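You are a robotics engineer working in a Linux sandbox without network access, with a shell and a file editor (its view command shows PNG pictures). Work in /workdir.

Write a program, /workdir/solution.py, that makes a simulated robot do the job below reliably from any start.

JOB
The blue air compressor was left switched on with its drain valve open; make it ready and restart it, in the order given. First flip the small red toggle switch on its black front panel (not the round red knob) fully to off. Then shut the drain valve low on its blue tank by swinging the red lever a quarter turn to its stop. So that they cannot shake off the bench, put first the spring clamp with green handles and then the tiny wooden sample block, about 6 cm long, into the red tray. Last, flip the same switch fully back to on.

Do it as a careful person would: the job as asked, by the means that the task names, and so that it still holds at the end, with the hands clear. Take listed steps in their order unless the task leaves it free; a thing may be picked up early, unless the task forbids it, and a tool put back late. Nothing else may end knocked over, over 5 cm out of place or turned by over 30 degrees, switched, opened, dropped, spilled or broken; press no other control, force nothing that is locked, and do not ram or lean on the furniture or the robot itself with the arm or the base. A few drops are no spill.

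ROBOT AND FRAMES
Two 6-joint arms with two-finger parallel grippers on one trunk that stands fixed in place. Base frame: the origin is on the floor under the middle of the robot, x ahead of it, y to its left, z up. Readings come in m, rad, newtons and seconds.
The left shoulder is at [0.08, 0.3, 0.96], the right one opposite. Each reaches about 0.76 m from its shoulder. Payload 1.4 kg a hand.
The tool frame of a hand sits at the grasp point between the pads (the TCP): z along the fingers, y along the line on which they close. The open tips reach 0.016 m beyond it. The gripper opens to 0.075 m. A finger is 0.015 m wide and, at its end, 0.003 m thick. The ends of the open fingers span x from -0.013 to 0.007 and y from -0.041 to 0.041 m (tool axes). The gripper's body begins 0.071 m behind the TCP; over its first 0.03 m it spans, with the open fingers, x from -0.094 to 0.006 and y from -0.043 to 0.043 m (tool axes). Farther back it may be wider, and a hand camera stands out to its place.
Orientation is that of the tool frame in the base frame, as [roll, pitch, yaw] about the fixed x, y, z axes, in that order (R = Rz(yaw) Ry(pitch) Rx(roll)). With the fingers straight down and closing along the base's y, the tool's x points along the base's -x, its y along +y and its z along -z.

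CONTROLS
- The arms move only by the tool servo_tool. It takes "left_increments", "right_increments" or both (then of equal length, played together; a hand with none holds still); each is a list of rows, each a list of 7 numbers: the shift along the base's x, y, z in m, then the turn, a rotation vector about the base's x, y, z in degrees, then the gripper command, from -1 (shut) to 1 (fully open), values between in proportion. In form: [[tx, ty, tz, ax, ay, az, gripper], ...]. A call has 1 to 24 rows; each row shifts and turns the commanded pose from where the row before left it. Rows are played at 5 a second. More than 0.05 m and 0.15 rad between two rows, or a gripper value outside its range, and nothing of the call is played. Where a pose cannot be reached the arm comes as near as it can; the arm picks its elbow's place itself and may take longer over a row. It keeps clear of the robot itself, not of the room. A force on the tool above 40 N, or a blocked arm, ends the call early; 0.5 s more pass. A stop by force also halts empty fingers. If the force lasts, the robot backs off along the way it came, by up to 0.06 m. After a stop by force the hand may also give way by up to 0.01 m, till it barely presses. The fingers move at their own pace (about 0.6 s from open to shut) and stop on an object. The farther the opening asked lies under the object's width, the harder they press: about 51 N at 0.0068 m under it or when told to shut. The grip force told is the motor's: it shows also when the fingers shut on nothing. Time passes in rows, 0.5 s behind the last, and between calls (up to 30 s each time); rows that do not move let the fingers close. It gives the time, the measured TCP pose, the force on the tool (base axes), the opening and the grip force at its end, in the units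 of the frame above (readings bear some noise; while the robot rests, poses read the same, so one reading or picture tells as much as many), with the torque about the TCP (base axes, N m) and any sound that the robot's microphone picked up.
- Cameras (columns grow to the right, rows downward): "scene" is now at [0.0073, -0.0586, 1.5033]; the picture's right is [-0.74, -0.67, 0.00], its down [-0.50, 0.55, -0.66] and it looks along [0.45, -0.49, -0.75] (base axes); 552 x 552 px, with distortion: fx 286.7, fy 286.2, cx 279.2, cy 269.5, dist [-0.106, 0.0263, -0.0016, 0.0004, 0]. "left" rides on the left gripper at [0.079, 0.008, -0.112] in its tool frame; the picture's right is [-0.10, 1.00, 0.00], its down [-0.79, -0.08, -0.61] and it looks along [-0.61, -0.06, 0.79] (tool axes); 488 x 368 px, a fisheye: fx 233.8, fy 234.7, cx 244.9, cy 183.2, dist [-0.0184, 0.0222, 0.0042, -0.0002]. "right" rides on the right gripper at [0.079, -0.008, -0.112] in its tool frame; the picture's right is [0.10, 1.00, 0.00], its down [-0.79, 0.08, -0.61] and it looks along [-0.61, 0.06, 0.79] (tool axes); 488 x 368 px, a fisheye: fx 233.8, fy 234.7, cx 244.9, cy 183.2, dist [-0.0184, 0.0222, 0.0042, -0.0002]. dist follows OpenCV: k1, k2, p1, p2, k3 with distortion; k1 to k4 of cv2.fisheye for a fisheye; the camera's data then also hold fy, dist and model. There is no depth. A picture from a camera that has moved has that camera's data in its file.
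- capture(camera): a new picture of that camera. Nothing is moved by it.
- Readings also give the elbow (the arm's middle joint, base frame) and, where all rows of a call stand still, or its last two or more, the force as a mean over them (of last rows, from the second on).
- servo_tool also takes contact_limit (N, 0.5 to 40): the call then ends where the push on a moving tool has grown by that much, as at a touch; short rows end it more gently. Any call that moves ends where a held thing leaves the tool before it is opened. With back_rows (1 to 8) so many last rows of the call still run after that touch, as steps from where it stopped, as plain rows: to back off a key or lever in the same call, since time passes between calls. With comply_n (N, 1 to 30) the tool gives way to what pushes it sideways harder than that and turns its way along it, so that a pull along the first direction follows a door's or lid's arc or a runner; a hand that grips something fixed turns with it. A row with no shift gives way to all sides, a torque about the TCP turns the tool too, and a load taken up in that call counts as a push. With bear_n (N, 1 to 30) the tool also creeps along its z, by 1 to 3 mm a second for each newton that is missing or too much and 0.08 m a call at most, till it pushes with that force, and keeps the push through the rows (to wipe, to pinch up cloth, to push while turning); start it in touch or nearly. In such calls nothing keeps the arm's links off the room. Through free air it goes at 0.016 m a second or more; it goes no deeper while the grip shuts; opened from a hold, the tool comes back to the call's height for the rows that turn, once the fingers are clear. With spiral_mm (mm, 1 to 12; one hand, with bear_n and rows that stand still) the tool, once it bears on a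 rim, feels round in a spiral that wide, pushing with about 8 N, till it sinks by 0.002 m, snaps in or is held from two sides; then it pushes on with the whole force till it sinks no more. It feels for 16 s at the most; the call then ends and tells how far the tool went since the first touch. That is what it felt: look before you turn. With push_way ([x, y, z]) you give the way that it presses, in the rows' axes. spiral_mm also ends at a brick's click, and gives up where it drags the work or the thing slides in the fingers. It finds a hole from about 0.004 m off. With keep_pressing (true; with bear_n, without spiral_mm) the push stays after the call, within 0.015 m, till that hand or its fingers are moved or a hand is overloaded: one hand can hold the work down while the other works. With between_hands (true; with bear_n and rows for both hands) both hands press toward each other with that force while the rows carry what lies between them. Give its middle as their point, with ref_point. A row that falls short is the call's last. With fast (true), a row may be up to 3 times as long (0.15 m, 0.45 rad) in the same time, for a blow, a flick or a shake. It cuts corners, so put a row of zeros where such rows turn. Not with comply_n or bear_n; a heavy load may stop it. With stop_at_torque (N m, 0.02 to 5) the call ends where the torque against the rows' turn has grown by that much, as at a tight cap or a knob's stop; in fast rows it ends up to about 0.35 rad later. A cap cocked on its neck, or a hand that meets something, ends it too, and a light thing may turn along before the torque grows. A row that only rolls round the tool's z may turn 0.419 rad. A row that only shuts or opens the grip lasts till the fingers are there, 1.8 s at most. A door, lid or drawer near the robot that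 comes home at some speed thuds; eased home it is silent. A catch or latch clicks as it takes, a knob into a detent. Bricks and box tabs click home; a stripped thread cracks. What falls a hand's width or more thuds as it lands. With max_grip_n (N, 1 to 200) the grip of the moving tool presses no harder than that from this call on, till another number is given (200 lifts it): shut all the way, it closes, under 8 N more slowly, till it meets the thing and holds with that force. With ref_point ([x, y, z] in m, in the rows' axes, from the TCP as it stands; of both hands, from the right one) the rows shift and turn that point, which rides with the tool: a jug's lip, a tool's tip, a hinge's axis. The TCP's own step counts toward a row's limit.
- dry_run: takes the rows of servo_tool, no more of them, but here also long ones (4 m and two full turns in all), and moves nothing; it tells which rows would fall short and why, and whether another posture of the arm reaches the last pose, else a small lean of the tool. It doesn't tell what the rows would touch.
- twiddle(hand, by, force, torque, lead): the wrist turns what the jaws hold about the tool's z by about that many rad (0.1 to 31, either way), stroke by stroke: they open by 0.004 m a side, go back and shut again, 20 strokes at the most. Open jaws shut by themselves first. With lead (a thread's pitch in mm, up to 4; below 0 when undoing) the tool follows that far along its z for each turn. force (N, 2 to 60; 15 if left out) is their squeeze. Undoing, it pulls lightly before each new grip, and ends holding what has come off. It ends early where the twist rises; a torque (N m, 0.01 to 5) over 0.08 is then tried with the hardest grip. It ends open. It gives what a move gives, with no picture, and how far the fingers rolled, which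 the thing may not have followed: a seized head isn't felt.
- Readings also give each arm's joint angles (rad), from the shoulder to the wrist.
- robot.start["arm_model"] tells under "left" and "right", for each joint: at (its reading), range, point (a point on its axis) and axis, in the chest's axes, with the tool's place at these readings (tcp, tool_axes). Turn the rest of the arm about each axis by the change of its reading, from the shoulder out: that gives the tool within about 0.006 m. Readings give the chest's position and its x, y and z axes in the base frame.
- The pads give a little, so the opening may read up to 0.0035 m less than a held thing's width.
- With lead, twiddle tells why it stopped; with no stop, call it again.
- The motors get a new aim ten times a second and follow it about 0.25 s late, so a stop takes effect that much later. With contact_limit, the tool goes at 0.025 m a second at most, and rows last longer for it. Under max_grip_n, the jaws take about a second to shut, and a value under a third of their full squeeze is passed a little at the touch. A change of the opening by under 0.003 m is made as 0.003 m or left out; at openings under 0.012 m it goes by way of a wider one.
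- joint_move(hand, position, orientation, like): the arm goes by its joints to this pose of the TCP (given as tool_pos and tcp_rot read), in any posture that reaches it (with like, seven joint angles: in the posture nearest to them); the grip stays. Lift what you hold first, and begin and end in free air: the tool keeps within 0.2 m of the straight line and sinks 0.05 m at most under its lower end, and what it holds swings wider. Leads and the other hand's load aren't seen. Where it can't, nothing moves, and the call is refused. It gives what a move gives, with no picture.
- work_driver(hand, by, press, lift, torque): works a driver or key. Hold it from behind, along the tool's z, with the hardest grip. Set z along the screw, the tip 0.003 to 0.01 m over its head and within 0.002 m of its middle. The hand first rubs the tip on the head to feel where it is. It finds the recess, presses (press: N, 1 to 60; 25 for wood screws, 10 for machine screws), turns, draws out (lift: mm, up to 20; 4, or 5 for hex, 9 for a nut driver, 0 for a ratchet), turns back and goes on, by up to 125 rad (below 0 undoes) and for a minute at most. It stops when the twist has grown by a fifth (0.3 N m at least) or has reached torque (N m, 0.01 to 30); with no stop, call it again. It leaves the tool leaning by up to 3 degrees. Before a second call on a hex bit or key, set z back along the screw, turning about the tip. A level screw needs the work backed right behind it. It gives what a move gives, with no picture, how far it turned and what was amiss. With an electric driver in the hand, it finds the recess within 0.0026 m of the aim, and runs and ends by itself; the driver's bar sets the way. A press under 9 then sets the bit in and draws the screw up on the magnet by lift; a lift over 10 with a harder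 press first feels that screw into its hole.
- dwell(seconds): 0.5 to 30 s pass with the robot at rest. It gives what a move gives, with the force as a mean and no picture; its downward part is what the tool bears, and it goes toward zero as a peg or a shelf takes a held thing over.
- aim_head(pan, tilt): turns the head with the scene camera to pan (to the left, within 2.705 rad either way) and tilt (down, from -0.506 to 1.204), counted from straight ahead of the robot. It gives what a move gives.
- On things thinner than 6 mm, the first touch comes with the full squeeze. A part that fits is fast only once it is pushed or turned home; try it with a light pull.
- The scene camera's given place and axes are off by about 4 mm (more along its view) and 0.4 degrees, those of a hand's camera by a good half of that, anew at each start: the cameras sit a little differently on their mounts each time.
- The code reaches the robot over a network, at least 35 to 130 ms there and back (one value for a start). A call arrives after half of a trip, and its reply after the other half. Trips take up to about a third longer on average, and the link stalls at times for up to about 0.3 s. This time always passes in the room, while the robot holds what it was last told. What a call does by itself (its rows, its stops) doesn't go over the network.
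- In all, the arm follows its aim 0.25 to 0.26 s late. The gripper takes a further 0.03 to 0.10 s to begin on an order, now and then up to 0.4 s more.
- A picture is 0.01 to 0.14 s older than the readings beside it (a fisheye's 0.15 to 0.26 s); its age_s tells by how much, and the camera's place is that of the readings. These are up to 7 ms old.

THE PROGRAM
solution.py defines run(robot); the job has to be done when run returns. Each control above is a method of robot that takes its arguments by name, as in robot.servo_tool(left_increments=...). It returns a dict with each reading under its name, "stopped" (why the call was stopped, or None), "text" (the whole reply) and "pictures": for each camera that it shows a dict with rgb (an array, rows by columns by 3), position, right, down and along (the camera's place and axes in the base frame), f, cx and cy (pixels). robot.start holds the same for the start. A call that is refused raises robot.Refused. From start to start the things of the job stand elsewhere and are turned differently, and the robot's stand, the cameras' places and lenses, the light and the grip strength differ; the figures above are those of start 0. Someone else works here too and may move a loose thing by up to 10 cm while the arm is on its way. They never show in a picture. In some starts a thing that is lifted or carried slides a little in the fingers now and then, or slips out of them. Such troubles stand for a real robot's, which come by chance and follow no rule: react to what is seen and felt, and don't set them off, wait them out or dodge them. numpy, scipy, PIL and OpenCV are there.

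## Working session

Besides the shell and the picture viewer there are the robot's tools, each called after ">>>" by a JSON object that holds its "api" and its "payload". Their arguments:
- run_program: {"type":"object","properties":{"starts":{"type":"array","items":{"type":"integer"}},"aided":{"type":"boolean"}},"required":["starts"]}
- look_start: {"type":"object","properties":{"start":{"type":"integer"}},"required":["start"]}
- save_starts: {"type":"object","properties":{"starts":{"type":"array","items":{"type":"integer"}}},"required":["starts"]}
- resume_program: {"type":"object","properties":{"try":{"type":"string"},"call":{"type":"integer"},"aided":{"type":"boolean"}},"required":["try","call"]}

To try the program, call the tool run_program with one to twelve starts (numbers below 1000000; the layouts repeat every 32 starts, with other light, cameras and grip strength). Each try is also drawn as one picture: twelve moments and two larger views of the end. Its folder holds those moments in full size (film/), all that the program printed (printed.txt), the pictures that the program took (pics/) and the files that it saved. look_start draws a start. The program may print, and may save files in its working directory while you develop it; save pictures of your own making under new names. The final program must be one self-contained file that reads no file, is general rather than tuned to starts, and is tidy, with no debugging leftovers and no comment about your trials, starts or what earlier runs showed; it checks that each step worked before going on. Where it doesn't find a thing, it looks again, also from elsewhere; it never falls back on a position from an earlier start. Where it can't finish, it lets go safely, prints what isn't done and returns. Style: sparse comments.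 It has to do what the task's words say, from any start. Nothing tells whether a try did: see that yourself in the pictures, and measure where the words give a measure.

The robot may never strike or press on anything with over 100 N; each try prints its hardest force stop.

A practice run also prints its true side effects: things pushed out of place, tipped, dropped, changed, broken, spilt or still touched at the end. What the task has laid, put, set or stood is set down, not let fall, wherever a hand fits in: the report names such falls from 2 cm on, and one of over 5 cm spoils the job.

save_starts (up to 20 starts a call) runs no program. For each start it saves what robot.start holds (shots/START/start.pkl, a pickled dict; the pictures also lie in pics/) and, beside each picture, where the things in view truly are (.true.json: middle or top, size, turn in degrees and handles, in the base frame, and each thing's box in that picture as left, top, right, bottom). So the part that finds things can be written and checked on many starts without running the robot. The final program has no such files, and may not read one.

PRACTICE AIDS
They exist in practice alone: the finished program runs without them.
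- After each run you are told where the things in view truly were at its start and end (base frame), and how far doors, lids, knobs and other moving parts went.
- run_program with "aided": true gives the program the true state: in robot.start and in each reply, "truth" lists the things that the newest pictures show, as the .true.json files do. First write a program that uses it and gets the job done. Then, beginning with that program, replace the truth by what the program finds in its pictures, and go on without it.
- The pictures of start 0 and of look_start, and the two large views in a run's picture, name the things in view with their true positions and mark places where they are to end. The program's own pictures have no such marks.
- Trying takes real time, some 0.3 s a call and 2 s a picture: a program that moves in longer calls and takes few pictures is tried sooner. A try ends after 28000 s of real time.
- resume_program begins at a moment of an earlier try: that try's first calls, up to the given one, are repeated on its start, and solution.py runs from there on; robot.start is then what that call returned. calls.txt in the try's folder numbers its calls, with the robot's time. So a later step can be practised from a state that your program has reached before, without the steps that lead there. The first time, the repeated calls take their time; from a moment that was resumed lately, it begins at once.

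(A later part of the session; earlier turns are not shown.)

```bash
cd /workdir; wc -l dev/parts/*; cat dev/parts/00_head.py dev/parts/10_kin.py dev/parts/20_shapes.py
```

```text
   16 dev/parts/00_head.py
   75 dev/parts/10_kin.py
  130 dev/parts/20_shapes.py
  309 dev/parts/30_vision.py
   79 dev/parts/40_room.py
  230 dev/parts/50_arm.py
  249 dev/parts/60_world.py
  140 dev/parts/70_controls.py
  344 dev/parts/80_carry.py
   27 dev/parts/90_run.py
 1599 total
"""Switch the compressor off, shut its drain valve, clear clamp and block into the tray, switch it on."""
import copy
import itertools
from typing import NamedTuple

import cv2
import numpy as np
from scipy.optimize import least_squares
from scipy.spatial import ConvexHull
from scipy.spatial.transform import Rotation

UP = np.array([0.0, 0.0, 1.0])
DEG = np.pi / 180
BENCH = 0.88


def rot(axis, angle):
    """Rotation matrices about a base axis (0, 1, 2) for an array of angles."""
    angle = np.asarray(angle, float)
    c, s = np.cos(angle), np.sin(angle)
    i, j = (axis + 1) % 3, (axis + 2) % 3
    R = np.zeros(angle.shape + (3, 3))
    R[..., axis, axis] = 1
    R[..., i, i], R[..., i, j], R[..., j, i], R[..., j, j] = c, -s, s, c
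    return R


def apply(R, v):
    return np.einsum('...ij,...j->...i', R, v)


def wrap(a, period=2 * np.pi):
    return (a + period / 2) % period - period / 2


LEVEL = rot(1, np.pi / 2)


def tool_rot(yaw, pitch, roll=0.0):
    """Fingers along `yaw`, `pitch` below the horizon; at roll 0 the camera is under them."""
    return rot(2, yaw) @ rot(1, pitch) @ LEVEL @ rot(2, roll)


class Chain:
    """Closed-form kinematics. Angles: pan, shoulder, elbow, wrist pitch, wrist yaw, roll."""

    def __init__(self, model, chest):
        moving = [i for i, (lo, hi) in enumerate(model['range']) if hi > lo]
        point = np.array(model['point'])[moving] + chest
        axis = np.array(model['axis'])[moving]
        tcp, R = np.array(model['tcp']) + chest, np.array(model['tool_axes']).T
        wrist = point[5] + axis[5] * ((point[4] - point[5]) @ axis[5])
        self.base = np.r_[point[0, :2], point[1, 2]]
        self.links = np.linalg.norm(np.diff([self.base, *point[1:4], wrist], axis=0), axis=1)
        self.offset = R.T @ (tcp - wrist)
        q = self.ik(tcp, R)[0]
        side = rot(2, q[0])[:, 1]
        own = [UP, side, side, side, (rot(2, q[0]) @ rot(1, q[1:4].sum()))[:, 0], R[:, 2]]
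        sign = np.sign((axis * own).sum(1))
        span = np.array(model['range'])[moving] - np.array(model['at'])[moving][:, None]
        self.low, self.high = np.sort(q[:, None] + sign[:, None] * span, axis=1).T
        self.low[2] = 0.0

    def ik(self, p, R):
        """Joint angles, and how far the pose lies beyond the stretched arm."""
        a1, a2, a3, a4 = self.links
        w = p - apply(R, self.offset) - self.base
        pan = np.arctan2(w[..., 1], w[..., 0])
        M = rot(2, -pan) @ R
        lean = np.arctan2(M[..., 0, 2], M[..., 2, 2]) % (2 * np.pi)
        yaw = -np.arcsin(np.clip(M[..., 1, 2], -1, 1))
        roll = np.arctan2(M[..., 1, 0], M[..., 1, 1])
        r = np.hypot(w[..., 0], w[..., 1]) - a1 - a4 * np.sin(lean)
        h = w[..., 2] - a4 * np.cos(lean)
        d = np.hypot(r, h)
        elbow = np.arccos(np.clip((d * d - a2 * a2 - a3 * a3) / (2 * a2 * a3), -1, 1))
        shoulder = np.arctan2(r, h) - np.arctan2(a3 * np.sin(elbow), a2 + a3 * np.cos(elbow))
        return np.stack([pan, shoulder, elbow, lean - shoulder - elbow, yaw, roll], -1), d - a2 - a3

    def joints(self, q):
        """Places of shoulder, elbow and the two wrist joints."""
        lean = np.cumsum(q[..., 1:4], -1)
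        r = self.links[0] + np.cumsum(self.links[1:] * np.sin(lean), -1)
        h = np.cumsum(self.links[1:] * np.cos(lean), -1)
        r = np.concatenate([np.full_like(r[..., :1], self.links[0]), r], -1)
        h = np.concatenate([np.zeros_like(h[..., :1]), h], -1)
        return self.base + np.stack([r * np.cos(q[..., :1]), r * np.sin(q[..., :1]), h], -1)

    def fk(self, q):
        R = rot(2, q[..., 0]) @ rot(1, q[..., 1:4].sum(-1)) @ rot(0, q[..., 4]) @ rot(2, q[..., 5])
        return self.joints(q)[..., 3, :] + apply(R, self.offset), R


# Shapes: lists of (colour channel, corners of a convex part), nearest part first. Heights count from the bench top.

def box(x, y, z):
    return np.array(list(itertools.product(x, y, z)), float)


def prism(outline, heights):
    return np.array([(x, y, z) for x, y in outline for z in heights], float)


def ring(x, y, z, radius, n=20):
    t = np.arange(n) * 2 * np.pi / n
    return np.stack([np.full(n, x), y + radius * np.cos(t), z + radius * np.sin(t)], -1)


def rounded(hx, hy, radius):
    return [(sx * (hx - radius + radius * np.cos(t)), sy * (hy - radius + radius * np.sin(t)))
            for sx in (-1, 1) for sy in (-1, 1) for t in np.linspace(0, np.pi / 2, 4)]


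def placed(points, pose):
    return points @ rot(2, pose[2]).T + [pose[0], pose[1], BENCH]


def shifted(p, R, old, new):
    """A hand pose that keeps its place to a thing which goes from one pose to another."""
    turn = rot(2, new[2] - old[2])
    return apply(turn, p - [*old[:2], 0]) + [*new[:2], 0], turn @ R


# The compressor's frame lies under the middle of its panel, x into it. The switch's angle counts upward,
# the lever's from shut (pointing right) to open (upright).
SWITCH_PIVOT = np.array([0.0, -0.09, 0.178])
VALVE_PIVOT = np.array([-0.0077, -0.06, 0.052])
SWITCH_THROW = 24 * DEG
PADDLE = box((-0.0258, -0.0015), (-0.0066, 0.0066), (-0.0028, 0.0028))
LEVER = box((-0.0034, 0.0034), (-0.044, 0.0055), (-0.0066, 0.0066))
KNOB = np.vstack([ring(0, 0, 0.178, 0.0173), ring(-0.0095, 0, 0.178, 0.0173),
                  box((-0.02,), (0,), (-0.017, 0.017)) @ rot(0, 45 * DEG).T + [0, 0, 0.178]])
GAUGES = [ring(-0.0104, y, 0.2404, 0.02) for y in (-0.06, 0.06)]
HOUSING = np.array([(x, y, z + 0.2153) for x, less in ((0.0048, 0.0045), (0.0093, 0), (0.146, 0))
                    for y, z in rounded(0.1276 - less, 0.0631 - less, 0.012 - less)])
TANK_X, TANK_Z, TANK_R, TANK_HALF, TANK_CAP = 0.08, 0.094, 0.065, 0.118, 0.053
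TANK = np.array([(TANK_X + TANK_R * np.cos(b) * np.cos(a), side * (TANK_HALF + TANK_CAP * np.sin(b)),
                  TANK_Z + TANK_R * np.cos(b) * np.sin(a))
                 for side in (-1, 1) for b in np.linspace(0, 1.45, 7) for a in np.arange(32) * np.pi / 16])


def compressor_shape(switch, lever):
    return [('red', PADDLE @ rot(1, switch).T + SWITCH_PIVOT), ('red', LEVER @ rot(0, -lever).T + VALVE_PIVOT),
            ('red', KNOB), ('bright', GAUGES[0]), ('bright', GAUGES[1]), ('black', HOUSING), ('blue', TANK)]


class Grip(NamedTuple):
    middle: tuple
    heading: float
    width: float
    dislike: float = 0.0


class Thing(NamedTuple):
    name: str
    shape: list
    known_by: int  # how many of its parts have edges that can be relied on
    period: float  # the turn after which it looks the same
    pixel: float  # how finely it is searched for
    grips: tuple = ()
    tip: tuple = ()  # slope, roll and rise of a thing that leans on another
    upright: tuple = ()  # that thing as it would lie on its own

    def level(self):
        return self.upright or self

    def tipped(self, tip):
        if not len(tip):
            return self
        shape = [(channel, corners @ tipping(tip).T + tip[2] * UP) for channel, corners in self.level().shape]
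        return self._replace(shape=shape, tip=tuple(tip), upright=self.level())

    def corners(self):
        return np.vstack([corners for _, corners in self.shape])


def tipping(tip):
    return rot(1, tip[0]) @ rot(0, tip[1])


TRAY_HALF, TRAY_FLOOR_HALF, TRAY_TOP, TRAY_FLOOR = (0.1244, 0.0893), (0.1188, 0.084), 0.0605, 0.004
TRAY = Thing('tray', [('rosy', np.vstack([prism(rounded(*TRAY_HALF, 0.016), (TRAY_TOP - 0.004, TRAY_TOP)),
                                          prism(rounded(*TRAY_FLOOR_HALF, 0.012), (0.0015,))]))], 1, np.pi, 0.006)
TIMBER = Thing('timber', [('brown', box((-0.08, 0.08), (-0.019, 0.019), (0, 0.089)))], 1, np.pi, 0.005)

# The clamp's frame lies at its pivot, x toward the jaws. It is taken by the head or by one handle, so that it stays shut.
HEAD = prism([(x, s * y) for x, y in ((-0.001, 0.019), (0.037, 0.022), (0.062, 0.008)) for s in (-1, 1)], (0.001, 0.019))
HANDLE = prism([(0, 0.010), (0, 0.020), (-0.086, 0.035), (-0.085, 0.043)], (0.002, 0.018))
CLAMP = Thing('clamp', [('dark', HEAD), ('green', HANDLE), ('green', HANDLE * [1, -1, 1])], 3, 2 * np.pi, 0.004,
              (Grip((0.013, 0, 0.01), 0.0, 0.041),
               *(Grip((-0.047, s * 0.028, 0.01), -s * 15.5 * DEG, 0.009, 1.5) for s in (-1, 1))))
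CLAMP_ON_EDGE = CLAMP._replace(
    shape=[(channel, corners - [0.002, -0.01, 0]) for channel, corners in CLAMP.tipped((9.8 * DEG, np.pi / 2, 0.028)).shape],
    grips=(Grip((0.016, 0, 0.026), 0.0, 0.019), Grip((-0.035, 0, 0.055), 0.0, 0.016)))


def block(length, width, height):
    top = box((-length / 2, length / 2), (-width / 2, width / 2), (height,))
    middle = (0, 0, max(height - 0.023, 0.01))
    return Thing('block', [('pale', top), ('shade', np.vstack([top, top * [1, 1, 0]]))], 1, np.pi, 0.003,
                 (Grip(middle, 0.0, width), Grip(middle, np.pi / 2, length)))


def leaning(slope, roll):
    return CLAMP.tipped((slope * DEG, roll * DEG, -CLAMP.tipped((slope * DEG, roll * DEG, 0)).corners()[:, 2].min()))


# After a fall the clamp may stand on its edge or lean on the tray, and the block may lie on its edge or stand on its end.
FORMS = {'clamp': [CLAMP, CLAMP_ON_EDGE, leaning(25, 0), leaning(-25, 0), leaning(0, 40), leaning(0, -40)],
         'block': [block(0.059, 0.0295, 0.0175), block(0.059, 0.0175, 0.0295), block(0.0295, 0.0175, 0.059)]}

TIP = np.array([0.0, 0.0, 0.016])


def hand_parts(opening):
    """Convex parts of a hand in its tool frame: two fingers, body, motor, camera, camera bracket."""
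    stations = ((0.016, -0.010, 0.003), (-0.005, -0.022, 0.006), (-0.055, -0.08, 0.022), (-0.085, -0.08, 0.022))
    finger = np.vstack([box((back, 0.007), (opening / 2, opening / 2 + thick), (z,)) for z, back, thick in stations])
    return [finger, finger * [1, -1, 1], box((-0.094, 0.006), (-0.045, 0.045), (-0.1, -0.071)),
            box((-0.072, -0.016), (-0.028, 0.028), (-0.18, -0.1)), box((0.074, 0.102), (-0.018, 0.018), (-0.138, -0.11)),
            box((-0.016, 0.074), (-0.008, 0.008), (-0.13, -0.12))]
```

```bash
cd /workdir; cat dev/parts/30_vision.py dev/parts/40_room.py
```

```text
# Vision: shapes are laid over a picture and moved until their outlines sit on colour edges.

class View:
    """A picture with its camera. `hidden` marks the pixels that cannot show the bench."""

    def __init__(self, picture):
        self.rgb = picture['rgb']
        self.p = np.array(picture['position'], float)
        self.R = Rotation.from_matrix(np.array([picture[k] for k in ('right', 'down', 'along')]).T).as_matrix()
        self.f, self.c = np.array([picture['f'], picture['fy']]), np.array([picture['cx'], picture['cy']])
        self.k, self.fisheye = np.array(picture['dist'], float), picture['model'] == 'fisheye'
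        self.hidden = np.zeros(self.rgb.shape[:2], np.uint8)
        self.maps = colour_maps(self.rgb)
        if self.fisheye:
            v, u = np.indices(self.hidden.shape)
            radius = np.hypot(u - self.c[0], v - self.c[1]).astype(int)
            lit = np.bincount(radius.ravel(), self.rgb.max(2).ravel()) / np.maximum(np.bincount(radius.ravel()), 1)
            self.hidden[radius > np.nonzero(lit > 25)[0].max(initial=0) - 10] = 1

    def project(self, points):
        Q, k = (points - self.p) @ self.R, self.k
        if self.fisheye:
            r = np.hypot(Q[..., 0], Q[..., 1]) + 1e-12
            t = np.minimum(np.arctan2(r, Q[..., 2]), 1.7)
            return Q[..., :2] * (t * np.polyval([*k[::-1], 1], t * t) / r)[..., None] * self.f + self.c
        x, y = np.moveaxis(Q[..., :2] / np.maximum(Q[..., 2:], 1e-3), -1, 0)
        r2 = np.minimum(x * x + y * y, 4.0)
        g = 1 + r2 * (k[0] + r2 * (k[1] + r2 * k[4]))
        return np.stack([x * g + 2 * k[2] * x * y + k[3] * (r2 + 2 * x * x),
                         y * g + k[2] * (r2 + 2 * y * y) + 2 * k[3] * x * y], -1) * self.f + self.c

    def moved(self, p, R):
        view = copy.copy(self)
        view.p, view.R = p, R
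        return view

    def cover(self, mask, points, margin):
        uv = np.clip(self.project(points), -3000, 3000).astype(np.int32)
        hull = cv2.convexHull(uv)
        cv2.fillConvexPoly(mask, hull, 1)
        cv2.polylines(mask, [hull], True, 1, 2 * margin + 1)

    def without(self, parts, margin):
        """The same view with these convex parts hidden."""
        view = copy.copy(self)
        view.hidden = self.hidden.copy()
        for corners in parts:
            view.cover(view.hidden, corners, margin)
        return view

    def onto_level(self, points, z):
        ray = points - self.p
        return (self.p + ray * ((z - self.p[2]) / np.minimum(ray[..., 2], -1e-6))[..., None])[..., :2]


def colour_maps(rgb):
    """Channels scaled so that a step of 1 is a clear edge of the thing they are named for."""
    r, g, b = np.moveaxis(cv2.GaussianBlur(rgb.astype(np.float32), (0, 0), 0.7), -1, 0)
    total = r + g + b + 30
    light = np.log(total)
    return {'red': np.clip(np.minimum(r - 2 * g + b, r - b) / total, 0, None) / 0.11,
            'rosy': np.clip((r - g) / (np.ptp([r, g, b], axis=0) + 40), 0, None) / 0.22,
            'green': np.clip(np.minimum(g - r, g - b) / total + 0.06, 0, None) / 0.06,
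            'blue': np.clip(np.minimum(b - r, 2 * (g - r)) / total + 0.04, 0, None) / 0.12,
            'bright': light / 0.5, 'shade': -light / 0.2, 'dark': -np.log(r + 15) / 0.25,
            'pale': np.log((b + 10) / (r + 10) ** 0.7) / 0.1, 'glare': (b > 240).astype(np.float32),
            'brown': np.log((r + 10) / (g + 10)) / 0.05, 'black': -np.log(np.maximum(r, b) + 15) / 0.3}


def sample(image, uv, outside=0.0):
    flat = uv.reshape(-1, uv.shape[-2], 2).astype(np.float32)
    return cv2.remap(image, flat[..., 0], flat[..., 1], cv2.INTER_LINEAR, borderValue=outside).reshape(uv.shape[:-1])


def inside(polygon, points):
    edge = np.roll(polygon, -1, 0) - polygon
    rel = points[:, None] - polygon
    return (edge[:, 0] * rel[..., 1] - edge[:, 1] * rel[..., 0] > 0).all(1)


class Outline:
    """Points along the silhouettes of a shape's parts, each a mix of two corners."""

    def __init__(self, view, shape, step):
        corners = np.vstack([c for _, c in shape])
        axis = corners.mean(0) - view.p
        axis /= np.linalg.norm(axis)
        across = np.cross(axis, view.R[:, 1])
        across /= -np.linalg.norm(across)
        ray = corners - view.p
        flat = ray @ np.stack([across, np.cross(axis, across)], -1) / np.maximum(ray @ axis, 1e-3)[:, None]
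        uv = view.project(corners)
        pieces, fronts, first = [], [], 0
        for part, (channel, own) in enumerate(shape):
            a = first + cv2.convexHull(flat[first:first + len(own)].astype(np.float32), returnPoints=False)[:, 0]
            b, first = np.roll(a, -1), first + len(own)
            ends = np.r_[0, np.cumsum(np.linalg.norm(uv[a] - uv[b], axis=1) + 1e-6)]
            n = int(np.clip(ends[-1] / step, 12, 120))
            at = (np.arange(n) + 0.5) * ends[-1] / n
            k = np.searchsorted(ends, at) - 1
            t = (at - ends[k]) / np.diff(ends)[k]
            points = corners[a[k]] + t[:, None] * (corners[b[k]] - corners[a[k]]) - view.p
            points = points @ np.stack([across, np.cross(axis, across)], -1) / np.maximum(points @ axis, 1e-3)[:, None]
            points += 0.02 * (points - flat[a].mean(0)) * (1 if channel != 'shade' else -1)
            keep = np.full(n, channel is not None)
            for front in fronts:
                keep &= ~inside(front, points)
            fronts.append(flat[a])
            pieces.append((np.full(n, part)[keep], a[k][keep], b[k][keep], t[keep]))
        self.part, self.a, self.b, self.t = map(np.concatenate, zip(*pieces))
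        self.channels = [channel for channel, _ in shape]

    def points(self, shape, ahead=0.0):
        corners = np.vstack([c for _, c in shape])
        return corners[self.a] + (self.t + ahead)[:, None] * (corners[self.b] - corners[self.a])

    def drawn(self, shape, project):
        """Places and outward normals."""
        uv = project(self.points(shape))
        d = project(self.points(shape, 0.01)) - uv
        return uv, np.stack([d[:, 1], -d[:, 0]], -1) / (np.linalg.norm(d, axis=1, keepdims=True) + 1e-12)

    def read(self, maps, uv):
        """Each point's own channel at uv (points, n, 2)."""
        values = np.zeros(uv.shape[:-1], np.float32)
        for part in np.unique(self.part):
            values[self.part == part] = sample(maps[self.channels[part]], uv[self.part == part])
        return values

    def contrast(self, maps, hidden, uv, normal, gap):
        """How clear the edge is (-1 to 1) and whether it is in sight, at uv (points, n, 2)."""
        inner, outer = uv - gap * normal[:, None], uv + gap * normal[:, None]
        seen = sample(hidden.astype(np.float32), uv, 1.0) < 0.01
        return np.clip(self.read(maps, inner) - self.read(maps, outer), -1, 1) * seen, seen


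def at_pose(shape, pose):
    return [(channel, placed(corners, pose)) for channel, corners in shape]


def blurred(maps, shape, sigma):
    return {c: cv2.GaussianBlur(maps[c], (0, 0), sigma) for c, _ in shape if c}


def grid(reach, step):
    line = np.arange(-int(reach / step), int(reach / step) + 1) * step
    return np.stack(np.meshgrid(line, line), -1).reshape(-1, 2).astype(float)


def match(view, shape):
    """Per part: the mean clearness of its outline in sight, and the share of the outline that is in sight."""
    outline = Outline(view, shape, 3)
    uv, normal = outline.drawn(shape, view.project)
    value, seen = outline.contrast(view.maps, view.hidden, uv[:, None], normal, 2.0)
    total, count, sight = (np.bincount(outline.part, w, len(shape)) for w in (value[:, 0], None, seen[:, 0]))
    return total / np.maximum(sight, 1), sight / np.maximum(count, 1)


def likeness(view, shape, least_sight, in_glare=0.0):
    """How well a shape fits all round: half its outline's mean clearness, half that of the worst stretch."""
    outline = Outline(view, shape, 1.5)
    uv, normal = outline.drawn(shape, view.project)
    slack = 0.0012 * view.f[0] / np.linalg.norm(shape[0][1].mean(0) - view.p)
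    probes = uv[:, None] + np.linspace(-slack, slack, 5)[:, None] * normal[:, None]
    value, seen = outline.contrast(view.maps, view.hidden, probes, normal, 2.0)
    seen = seen.all(1)
    if seen.mean() < least_sight:
        return 0.0
    value = np.where(sample(view.maps['glare'], uv - 2 * normal) > 0.5, np.maximum(value.max(1), in_glare), value.max(1))[seen]
    window = np.ones(len(value) * len(shape) // 7 + 1)
    return (value.mean() + np.convolve(np.tile(value, 2), window / len(window), 'valid').min()) / 2


def refine(model, x, mean, sigma, reaches=(7, 5, 3, 2)):
    """Fits x to the edges nearby; model(x) gives (view, shape), and x has a prior (mean, sigma)."""
    x, mean, sigma = (np.array(v, float) for v in (x, mean, sigma))
    for reach in reaches:
        view, shape = model(x)
        outline = Outline(view, shape, 3)
        uv, normal = outline.drawn(shape, view.project)
        along = np.arange(-reach, reach + 0.1, 0.5)
        probes = uv[:, None] + along[:, None] * normal[:, None]
        drop = outline.read(view.maps, probes - normal[:, None]) - outline.read(view.maps, probes + normal[:, None])
        best = np.clip((drop * np.exp(-0.5 * (along / reach) ** 2)).argmax(1), 1, len(along) - 2)
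        before, peak, after = (drop[np.arange(len(uv)), best + i] for i in (-1, 0, 1))
        offset = along[best] + np.clip(0.25 * (before - after) / np.minimum(before - 2 * peak + after, -1e-6), -0.5, 0.5)
        weight = np.clip(peak / 0.5 - 0.3, 0, 1) * (sample(view.hidden.astype(np.float32), probes, 1.0).max(1) < 0.01)
        J = np.zeros((len(uv), len(x)))
        for i, nudge in enumerate(np.eye(len(x)) * 1e-4):
            moved_view, moved = model(x + nudge)
            J[:, i] = ((moved_view.project(outline.points(moved)) - uv) * normal).sum(1) / 1e-4
        step = np.zeros(len(x))
        for scale in (reach, reach / 2, reach / 3, reach / 3):
            w = weight * 0.2 / (1 + ((offset - J @ step) / scale) ** 2) ** 2
            step = np.linalg.solve(J.T @ (w[:, None] * J) + np.diag(sigma ** -2), J.T @ (w * offset) + (mean - x) / sigma ** 2)
        x = x + step
    return x


def search(view, shape, centre, reach, yaws, cell=0.09, pixel=0.003, keep=3):
    """Likely poses (x, y, yaw) of a shape on the bench within `reach` of `centre`, best first."""
    corners = np.vstack([c for _, c in shape])
    level = BENCH + corners[:, 2].mean()
    n = int((reach + cell + 2 * np.abs(corners[:, :2]).max()) / pixel)
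    floor = grid(n, 1) * pixel + centre
    source = view.project(np.c_[floor, np.full(len(floor), level)]).reshape(2 * n + 1, -1, 2)
    maps = blurred({c: sample(view.maps[c], source) for c, _ in shape if c}, shape, 0.8)
    hidden = sample(view.hidden.astype(np.float32), source, 1.0)
    tiles = 2 * int(np.ceil(reach / (2 * cell) - 0.5)) + 1
    shifts, found = grid(reach / tiles / pixel + 0.5, 1), []
    for middle in centre + grid(tiles // 2, 1) * 2 * reach / tiles:
        for yaw in yaws:
            posed = at_pose(shape, (*middle, yaw))
            outline = Outline(view, posed, 0.008 * view.f[0] / np.linalg.norm(np.r_[middle, level] - view.p))
            uv, normal = outline.drawn(posed, lambda P: (view.onto_level(P, level) - centre) / pixel + n)
            value, seen = outline.contrast(maps, hidden, uv[:, None] + shifts, -normal, 1.3)
            score = value.sum(0) / np.maximum(seen.sum(0), 0.8 * len(uv))
            found.append((score.max(), (*(middle + shifts[score.argmax()] * pixel), yaw)))
    poses = []
    for _, pose in sorted(found, reverse=True):
        if len(poses) < keep and all(np.hypot(pose[0] - p[0], pose[1] - p[1]) > 0.02 or
                                     abs(wrap(pose[2] - p[2])) > 0.6 for p in poses):
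            poses.append(np.array(pose))
    return poses


def align(views, error, doubt, shape):
    """The joint error with which a shape of known place roughly covers its image; views(error) gives the View."""
    view, shifts, best = views(error), grid(54, 3), (-np.inf,)
    maps = blurred(view.maps, shape, 2.0)
    for roll, ahead in itertools.product((-4 * DEG, 0, 4 * DEG), (-0.015, 0, 0.015)):
        trial = view.moved(view.p + ahead * view.R[:, 2], view.R @ rot(2, roll))
        outline = Outline(trial, shape, 5)
        uv, normal = outline.drawn(shape, trial.project)
        value = outline.contrast(maps, view.hidden, uv[:, None] + shifts, normal, 3.0)[0]
        k = value.mean(0).argmax()
        if value[:, k].mean() > best[0]:
            clear = value[:, k] > 0.3
            best = value[:, k].mean(), outline.points(shape)[clear], uv[clear] + shifts[k]
    _, points, uv = best
    return least_squares(lambda x: np.r_[0.1 * (views(x).project(points) - uv).ravel(), (x - error) / doubt],
                         error, x_scale=0.01).x


def redness(view, shape, part):
    """Sum over a part's image of how far it is red rather than not."""
    mask = np.zeros_like(view.hidden)
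    view.cover(mask, shape[part][1], 0)
    return (np.minimum(view.maps['red'][(mask > 0) & (view.hidden == 0)], 1) - 0.5).sum()


def woody(view, corners, brightness, most_red):
    """Whether what these corners enclose is mostly of the colour of wood, and so bright against the picture."""
    mask = np.zeros_like(view.hidden)
    view.cover(mask, (3 * corners + corners.mean(0)) / 4, 0)
    face = (mask > 0) & (view.hidden == 0)
    r, g, b = view.rgb[face].T.astype(float)
    bright = r + g + b > brightness * np.percentile(view.rgb[::4, ::4].sum(2)[view.hidden[::4, ::4] == 0], 75)
    return (bright & (r > 0.92 * np.maximum(g, b)) & (view.maps['red'][face] < most_red)).sum() > 0.7 * face.sum() + 4


def rating(view, thing, pose, floor=0.0):
    shape = [(channel, corners + floor * UP) for channel, corners in at_pose(thing.shape, pose)]
    if thing.name != 'block':
        return likeness(view, shape, 0.25 if thing is TRAY and view.fisheye else 0.55)
    (_, top), (_, body) = shape
    if not (woody(view, top, 0.6, 0.5) and woody(view, body, 0.2, np.inf)):
        return 0.0
    # Where glare drowns the edges of the top, the shaded sides have to tell.
    return likeness(view, shape[:1], 0.55, 0.8 * match(view, shape)[0][1])


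def candidates(view, thing, centre, reach, cell):
    yaws = np.arange(0, thing.period, 10 * DEG)
    return [pose for n in sorted({thing.known_by, len(thing.shape)})
            for pose in search(view, thing.shape[:n], centre, reach, yaws, cell, thing.pixel, 8 if reach > 0.2 else 5)]


def fitted(view, shape, pose):
    return refine(lambda x: (view, at_pose(shape, x)), pose, pose, (0.05, 0.05, 0.5), (4, 3, 2, 2))


def bench_edge(view, pose):
    """Where the bench ends in front of the compressor, in its frame: at the first long step from light to dark."""
    ahead = np.arange(-0.25, -0.7, -0.004)
    uv = view.project(placed(box(ahead, np.arange(-0.45, 0.45, 0.01), (0,)), pose)).reshape(len(ahead), -1, 2)
    light, seen = sample(view.maps['bright'], uv), sample(view.hidden.astype(np.float32), uv, 1.0) < 0.01
    seen = seen[:-3] & seen[3:]
    drop = (np.clip(light[:-3] - light[3:], -0.25, 0.25) * seen).sum(1) / np.maximum(seen.sum(1), 20)
    return min(ahead[:-3][drop > 0.16][:1], default=-0.7) - 0.015


def find_compressor(view, shape):
    """Its pose, looked for around the bluest spots of the picture, or None."""
    floor = grid(1.2, 0.02)
    blue = cv2.GaussianBlur(np.minimum(view.maps['blue'], 1) * (view.hidden == 0), (0, 0), 5)
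    blue = sample(blue, view.project(np.c_[floor, np.full(len(floor), BENCH + TANK_Z)]))
    for _ in range(4):
        seed = floor[blue.argmax()]
        blue[np.linalg.norm(floor - seed, axis=1) < 0.2] = 0
        yaws = np.arctan2(seed[1], seed[0]) + np.arange(-56, 57, 8) * DEG
        poses = search(view, shape, seed * (1 - 0.08 / max(np.hypot(*seed), 0.1)), 0.13, yaws, 0.05, 0.005, 3)
        for pose in (fitted(view, shape, pose) for pose in poses):
            clear, sight = match(view, at_pose(shape, pose))
            if clear @ sight > 4.3:
                return pose
    return None


# Clearance: a hand is a cloud of points, a thing on the bench a few boxes (x, y, z ranges in its own frame).

PADDLE_BOX = ((-0.025, 0.0), (-0.097, -0.083), (0.164, 0.192))
LEVER_BOX = ((-0.012, 0.03), (-0.105, -0.05), (0.04, 0.096))
BOXES = {
    'compressor': [((0.0, 0.15), (-0.128, 0.128), (0.152, 0.37)), ((-0.012, 0.0), (-0.082, 0.082), (0.22, 0.262)),
                   ((-0.022, 0.0), (-0.02, 0.02), (0.158, 0.198)), ((-0.03, 0.0), (0.08, 0.12), (0.15, 0.2)),
                   ((0.015, 0.145), (-0.172, 0.172), (0.0, 0.16)), ((0.006, 0.15), (-0.132, -0.104), (0.0, 0.028)),
                   PADDLE_BOX, LEVER_BOX],
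    'tray': [((-0.124, 0.124), sorted((s * 0.081, s * 0.089)), (0.0, TRAY_TOP)) for s in (-1, 1)] +
            [(sorted((s * 0.115, s * 0.124)), (-0.089, 0.089), (0.0, TRAY_TOP)) for s in (-1, 1)],
    'timber': [((-0.08, 0.08), (-0.019, 0.019), (0.0, 0.089))],
    'clamp': [((-0.02, 0.062), (-0.024, 0.024), (0.0, 0.02)), ((-0.055, -0.02), (-0.034, 0.034), (0.0, 0.02)),
              ((-0.087, -0.055), (-0.044, 0.044), (0.0, 0.02))],
    'block': [((-0.03, 0.03), (-0.015, 0.015), (0.0, 0.019))]}
# Unknown things are taken to be low where the work is done, and tall to either side of it.
CLUTTER = 0.06
BOXES['compressor'] += [((-0.6, 0.2), sorted((s * 0.43, s * 1.2)), (0.0, 0.16)) for s in (-1, 1)]
LINK_RADIUS = 0.05
HOVER = 0.1


def lattice(corners, step=0.025):
    """Points over the faces of the box around these corners."""
    low, high = corners.min(0), corners.max(0)
    points = box(*(np.linspace(a, b, int((b - a) / step) + 2) for a, b in zip(low, high)))
    return points[(np.isclose(points, low) | np.isclose(points, high)).any(1)]


def pieces(x, y, z, step=0.04):
    """A box cut up so that a fisheye hardly bends the edges of a piece."""
    xs, ys = (np.linspace(a, b, int((b - a) / step) + 2) for a, b in (x, y))
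    return [box(xs[i:i + 2], ys[j:j + 2], z) for i in range(len(xs) - 1) for j in range(len(ys) - 1)]


def hand_points(opening):
    """The points of the fingers, and those of the rest of the hand."""
    finger, _, *rest = hand_parts(opening)
    stations = finger.reshape(4, 4, 3)
    rings = np.vstack([np.linspace(a, b, 4, endpoint=False) for a, b in zip(stations[:2], stations[1:])])
    finger = np.vstack([rings.reshape(-1, 3), (rings[:, 1] + rings[:, 3]) / 2])
    return np.vstack([finger, finger * [1, -1, 1]]), np.vstack([lattice(part) for part in rest])


def box_distances(points, name, pose, without=()):
    """For each box of a thing: its ranges, and how far the points lie outside it."""
    x, y, z = np.moveaxis(((points - [*pose[:2], BENCH]) @ rot(2, pose[2])).astype(np.float32), -1, 0)
    for ranges in BOXES[name]:
        if ranges not in without:
            dx, dy, dz = (np.maximum(low - v, v - high) for v, (low, high) in zip((x, y, z), ranges))
            outside = np.sqrt(np.maximum(dx, 0) ** 2 + np.maximum(dy, 0) ** 2 + np.maximum(dz, 0) ** 2)
            yield ranges, outside + np.minimum(np.maximum(np.maximum(dx, dy), dz), 0)


def distance(points, poses, without=()):
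    """From each point to the nearest box of the things at these poses."""
    nearest = np.full(points.shape[:-1], 1.0, np.float32)
    for name, pose in poses.items():
        if name not in without:
            for _, outside in box_distances(points, name, pose, without):
                nearest = np.minimum(nearest, outside)
    return nearest


def clearance(points, shape):
    """About how far the nearest of these points lies outside a shape."""
    faces = [ConvexHull(corners).equations for _, corners in shape if np.ptp(corners[:, 2])]
    return min((points @ planes[:, :3].T + planes[:, 3]).max(1).min() for planes in faces)


def carried(points, p, R):
    return p[..., None, :] + points @ np.swapaxes(R, -1, -2)


def short(value, wanted):
    """By what share a value falls short of what is wanted, squared."""
    return np.maximum(1 - value / wanted, 0) ** 2
```

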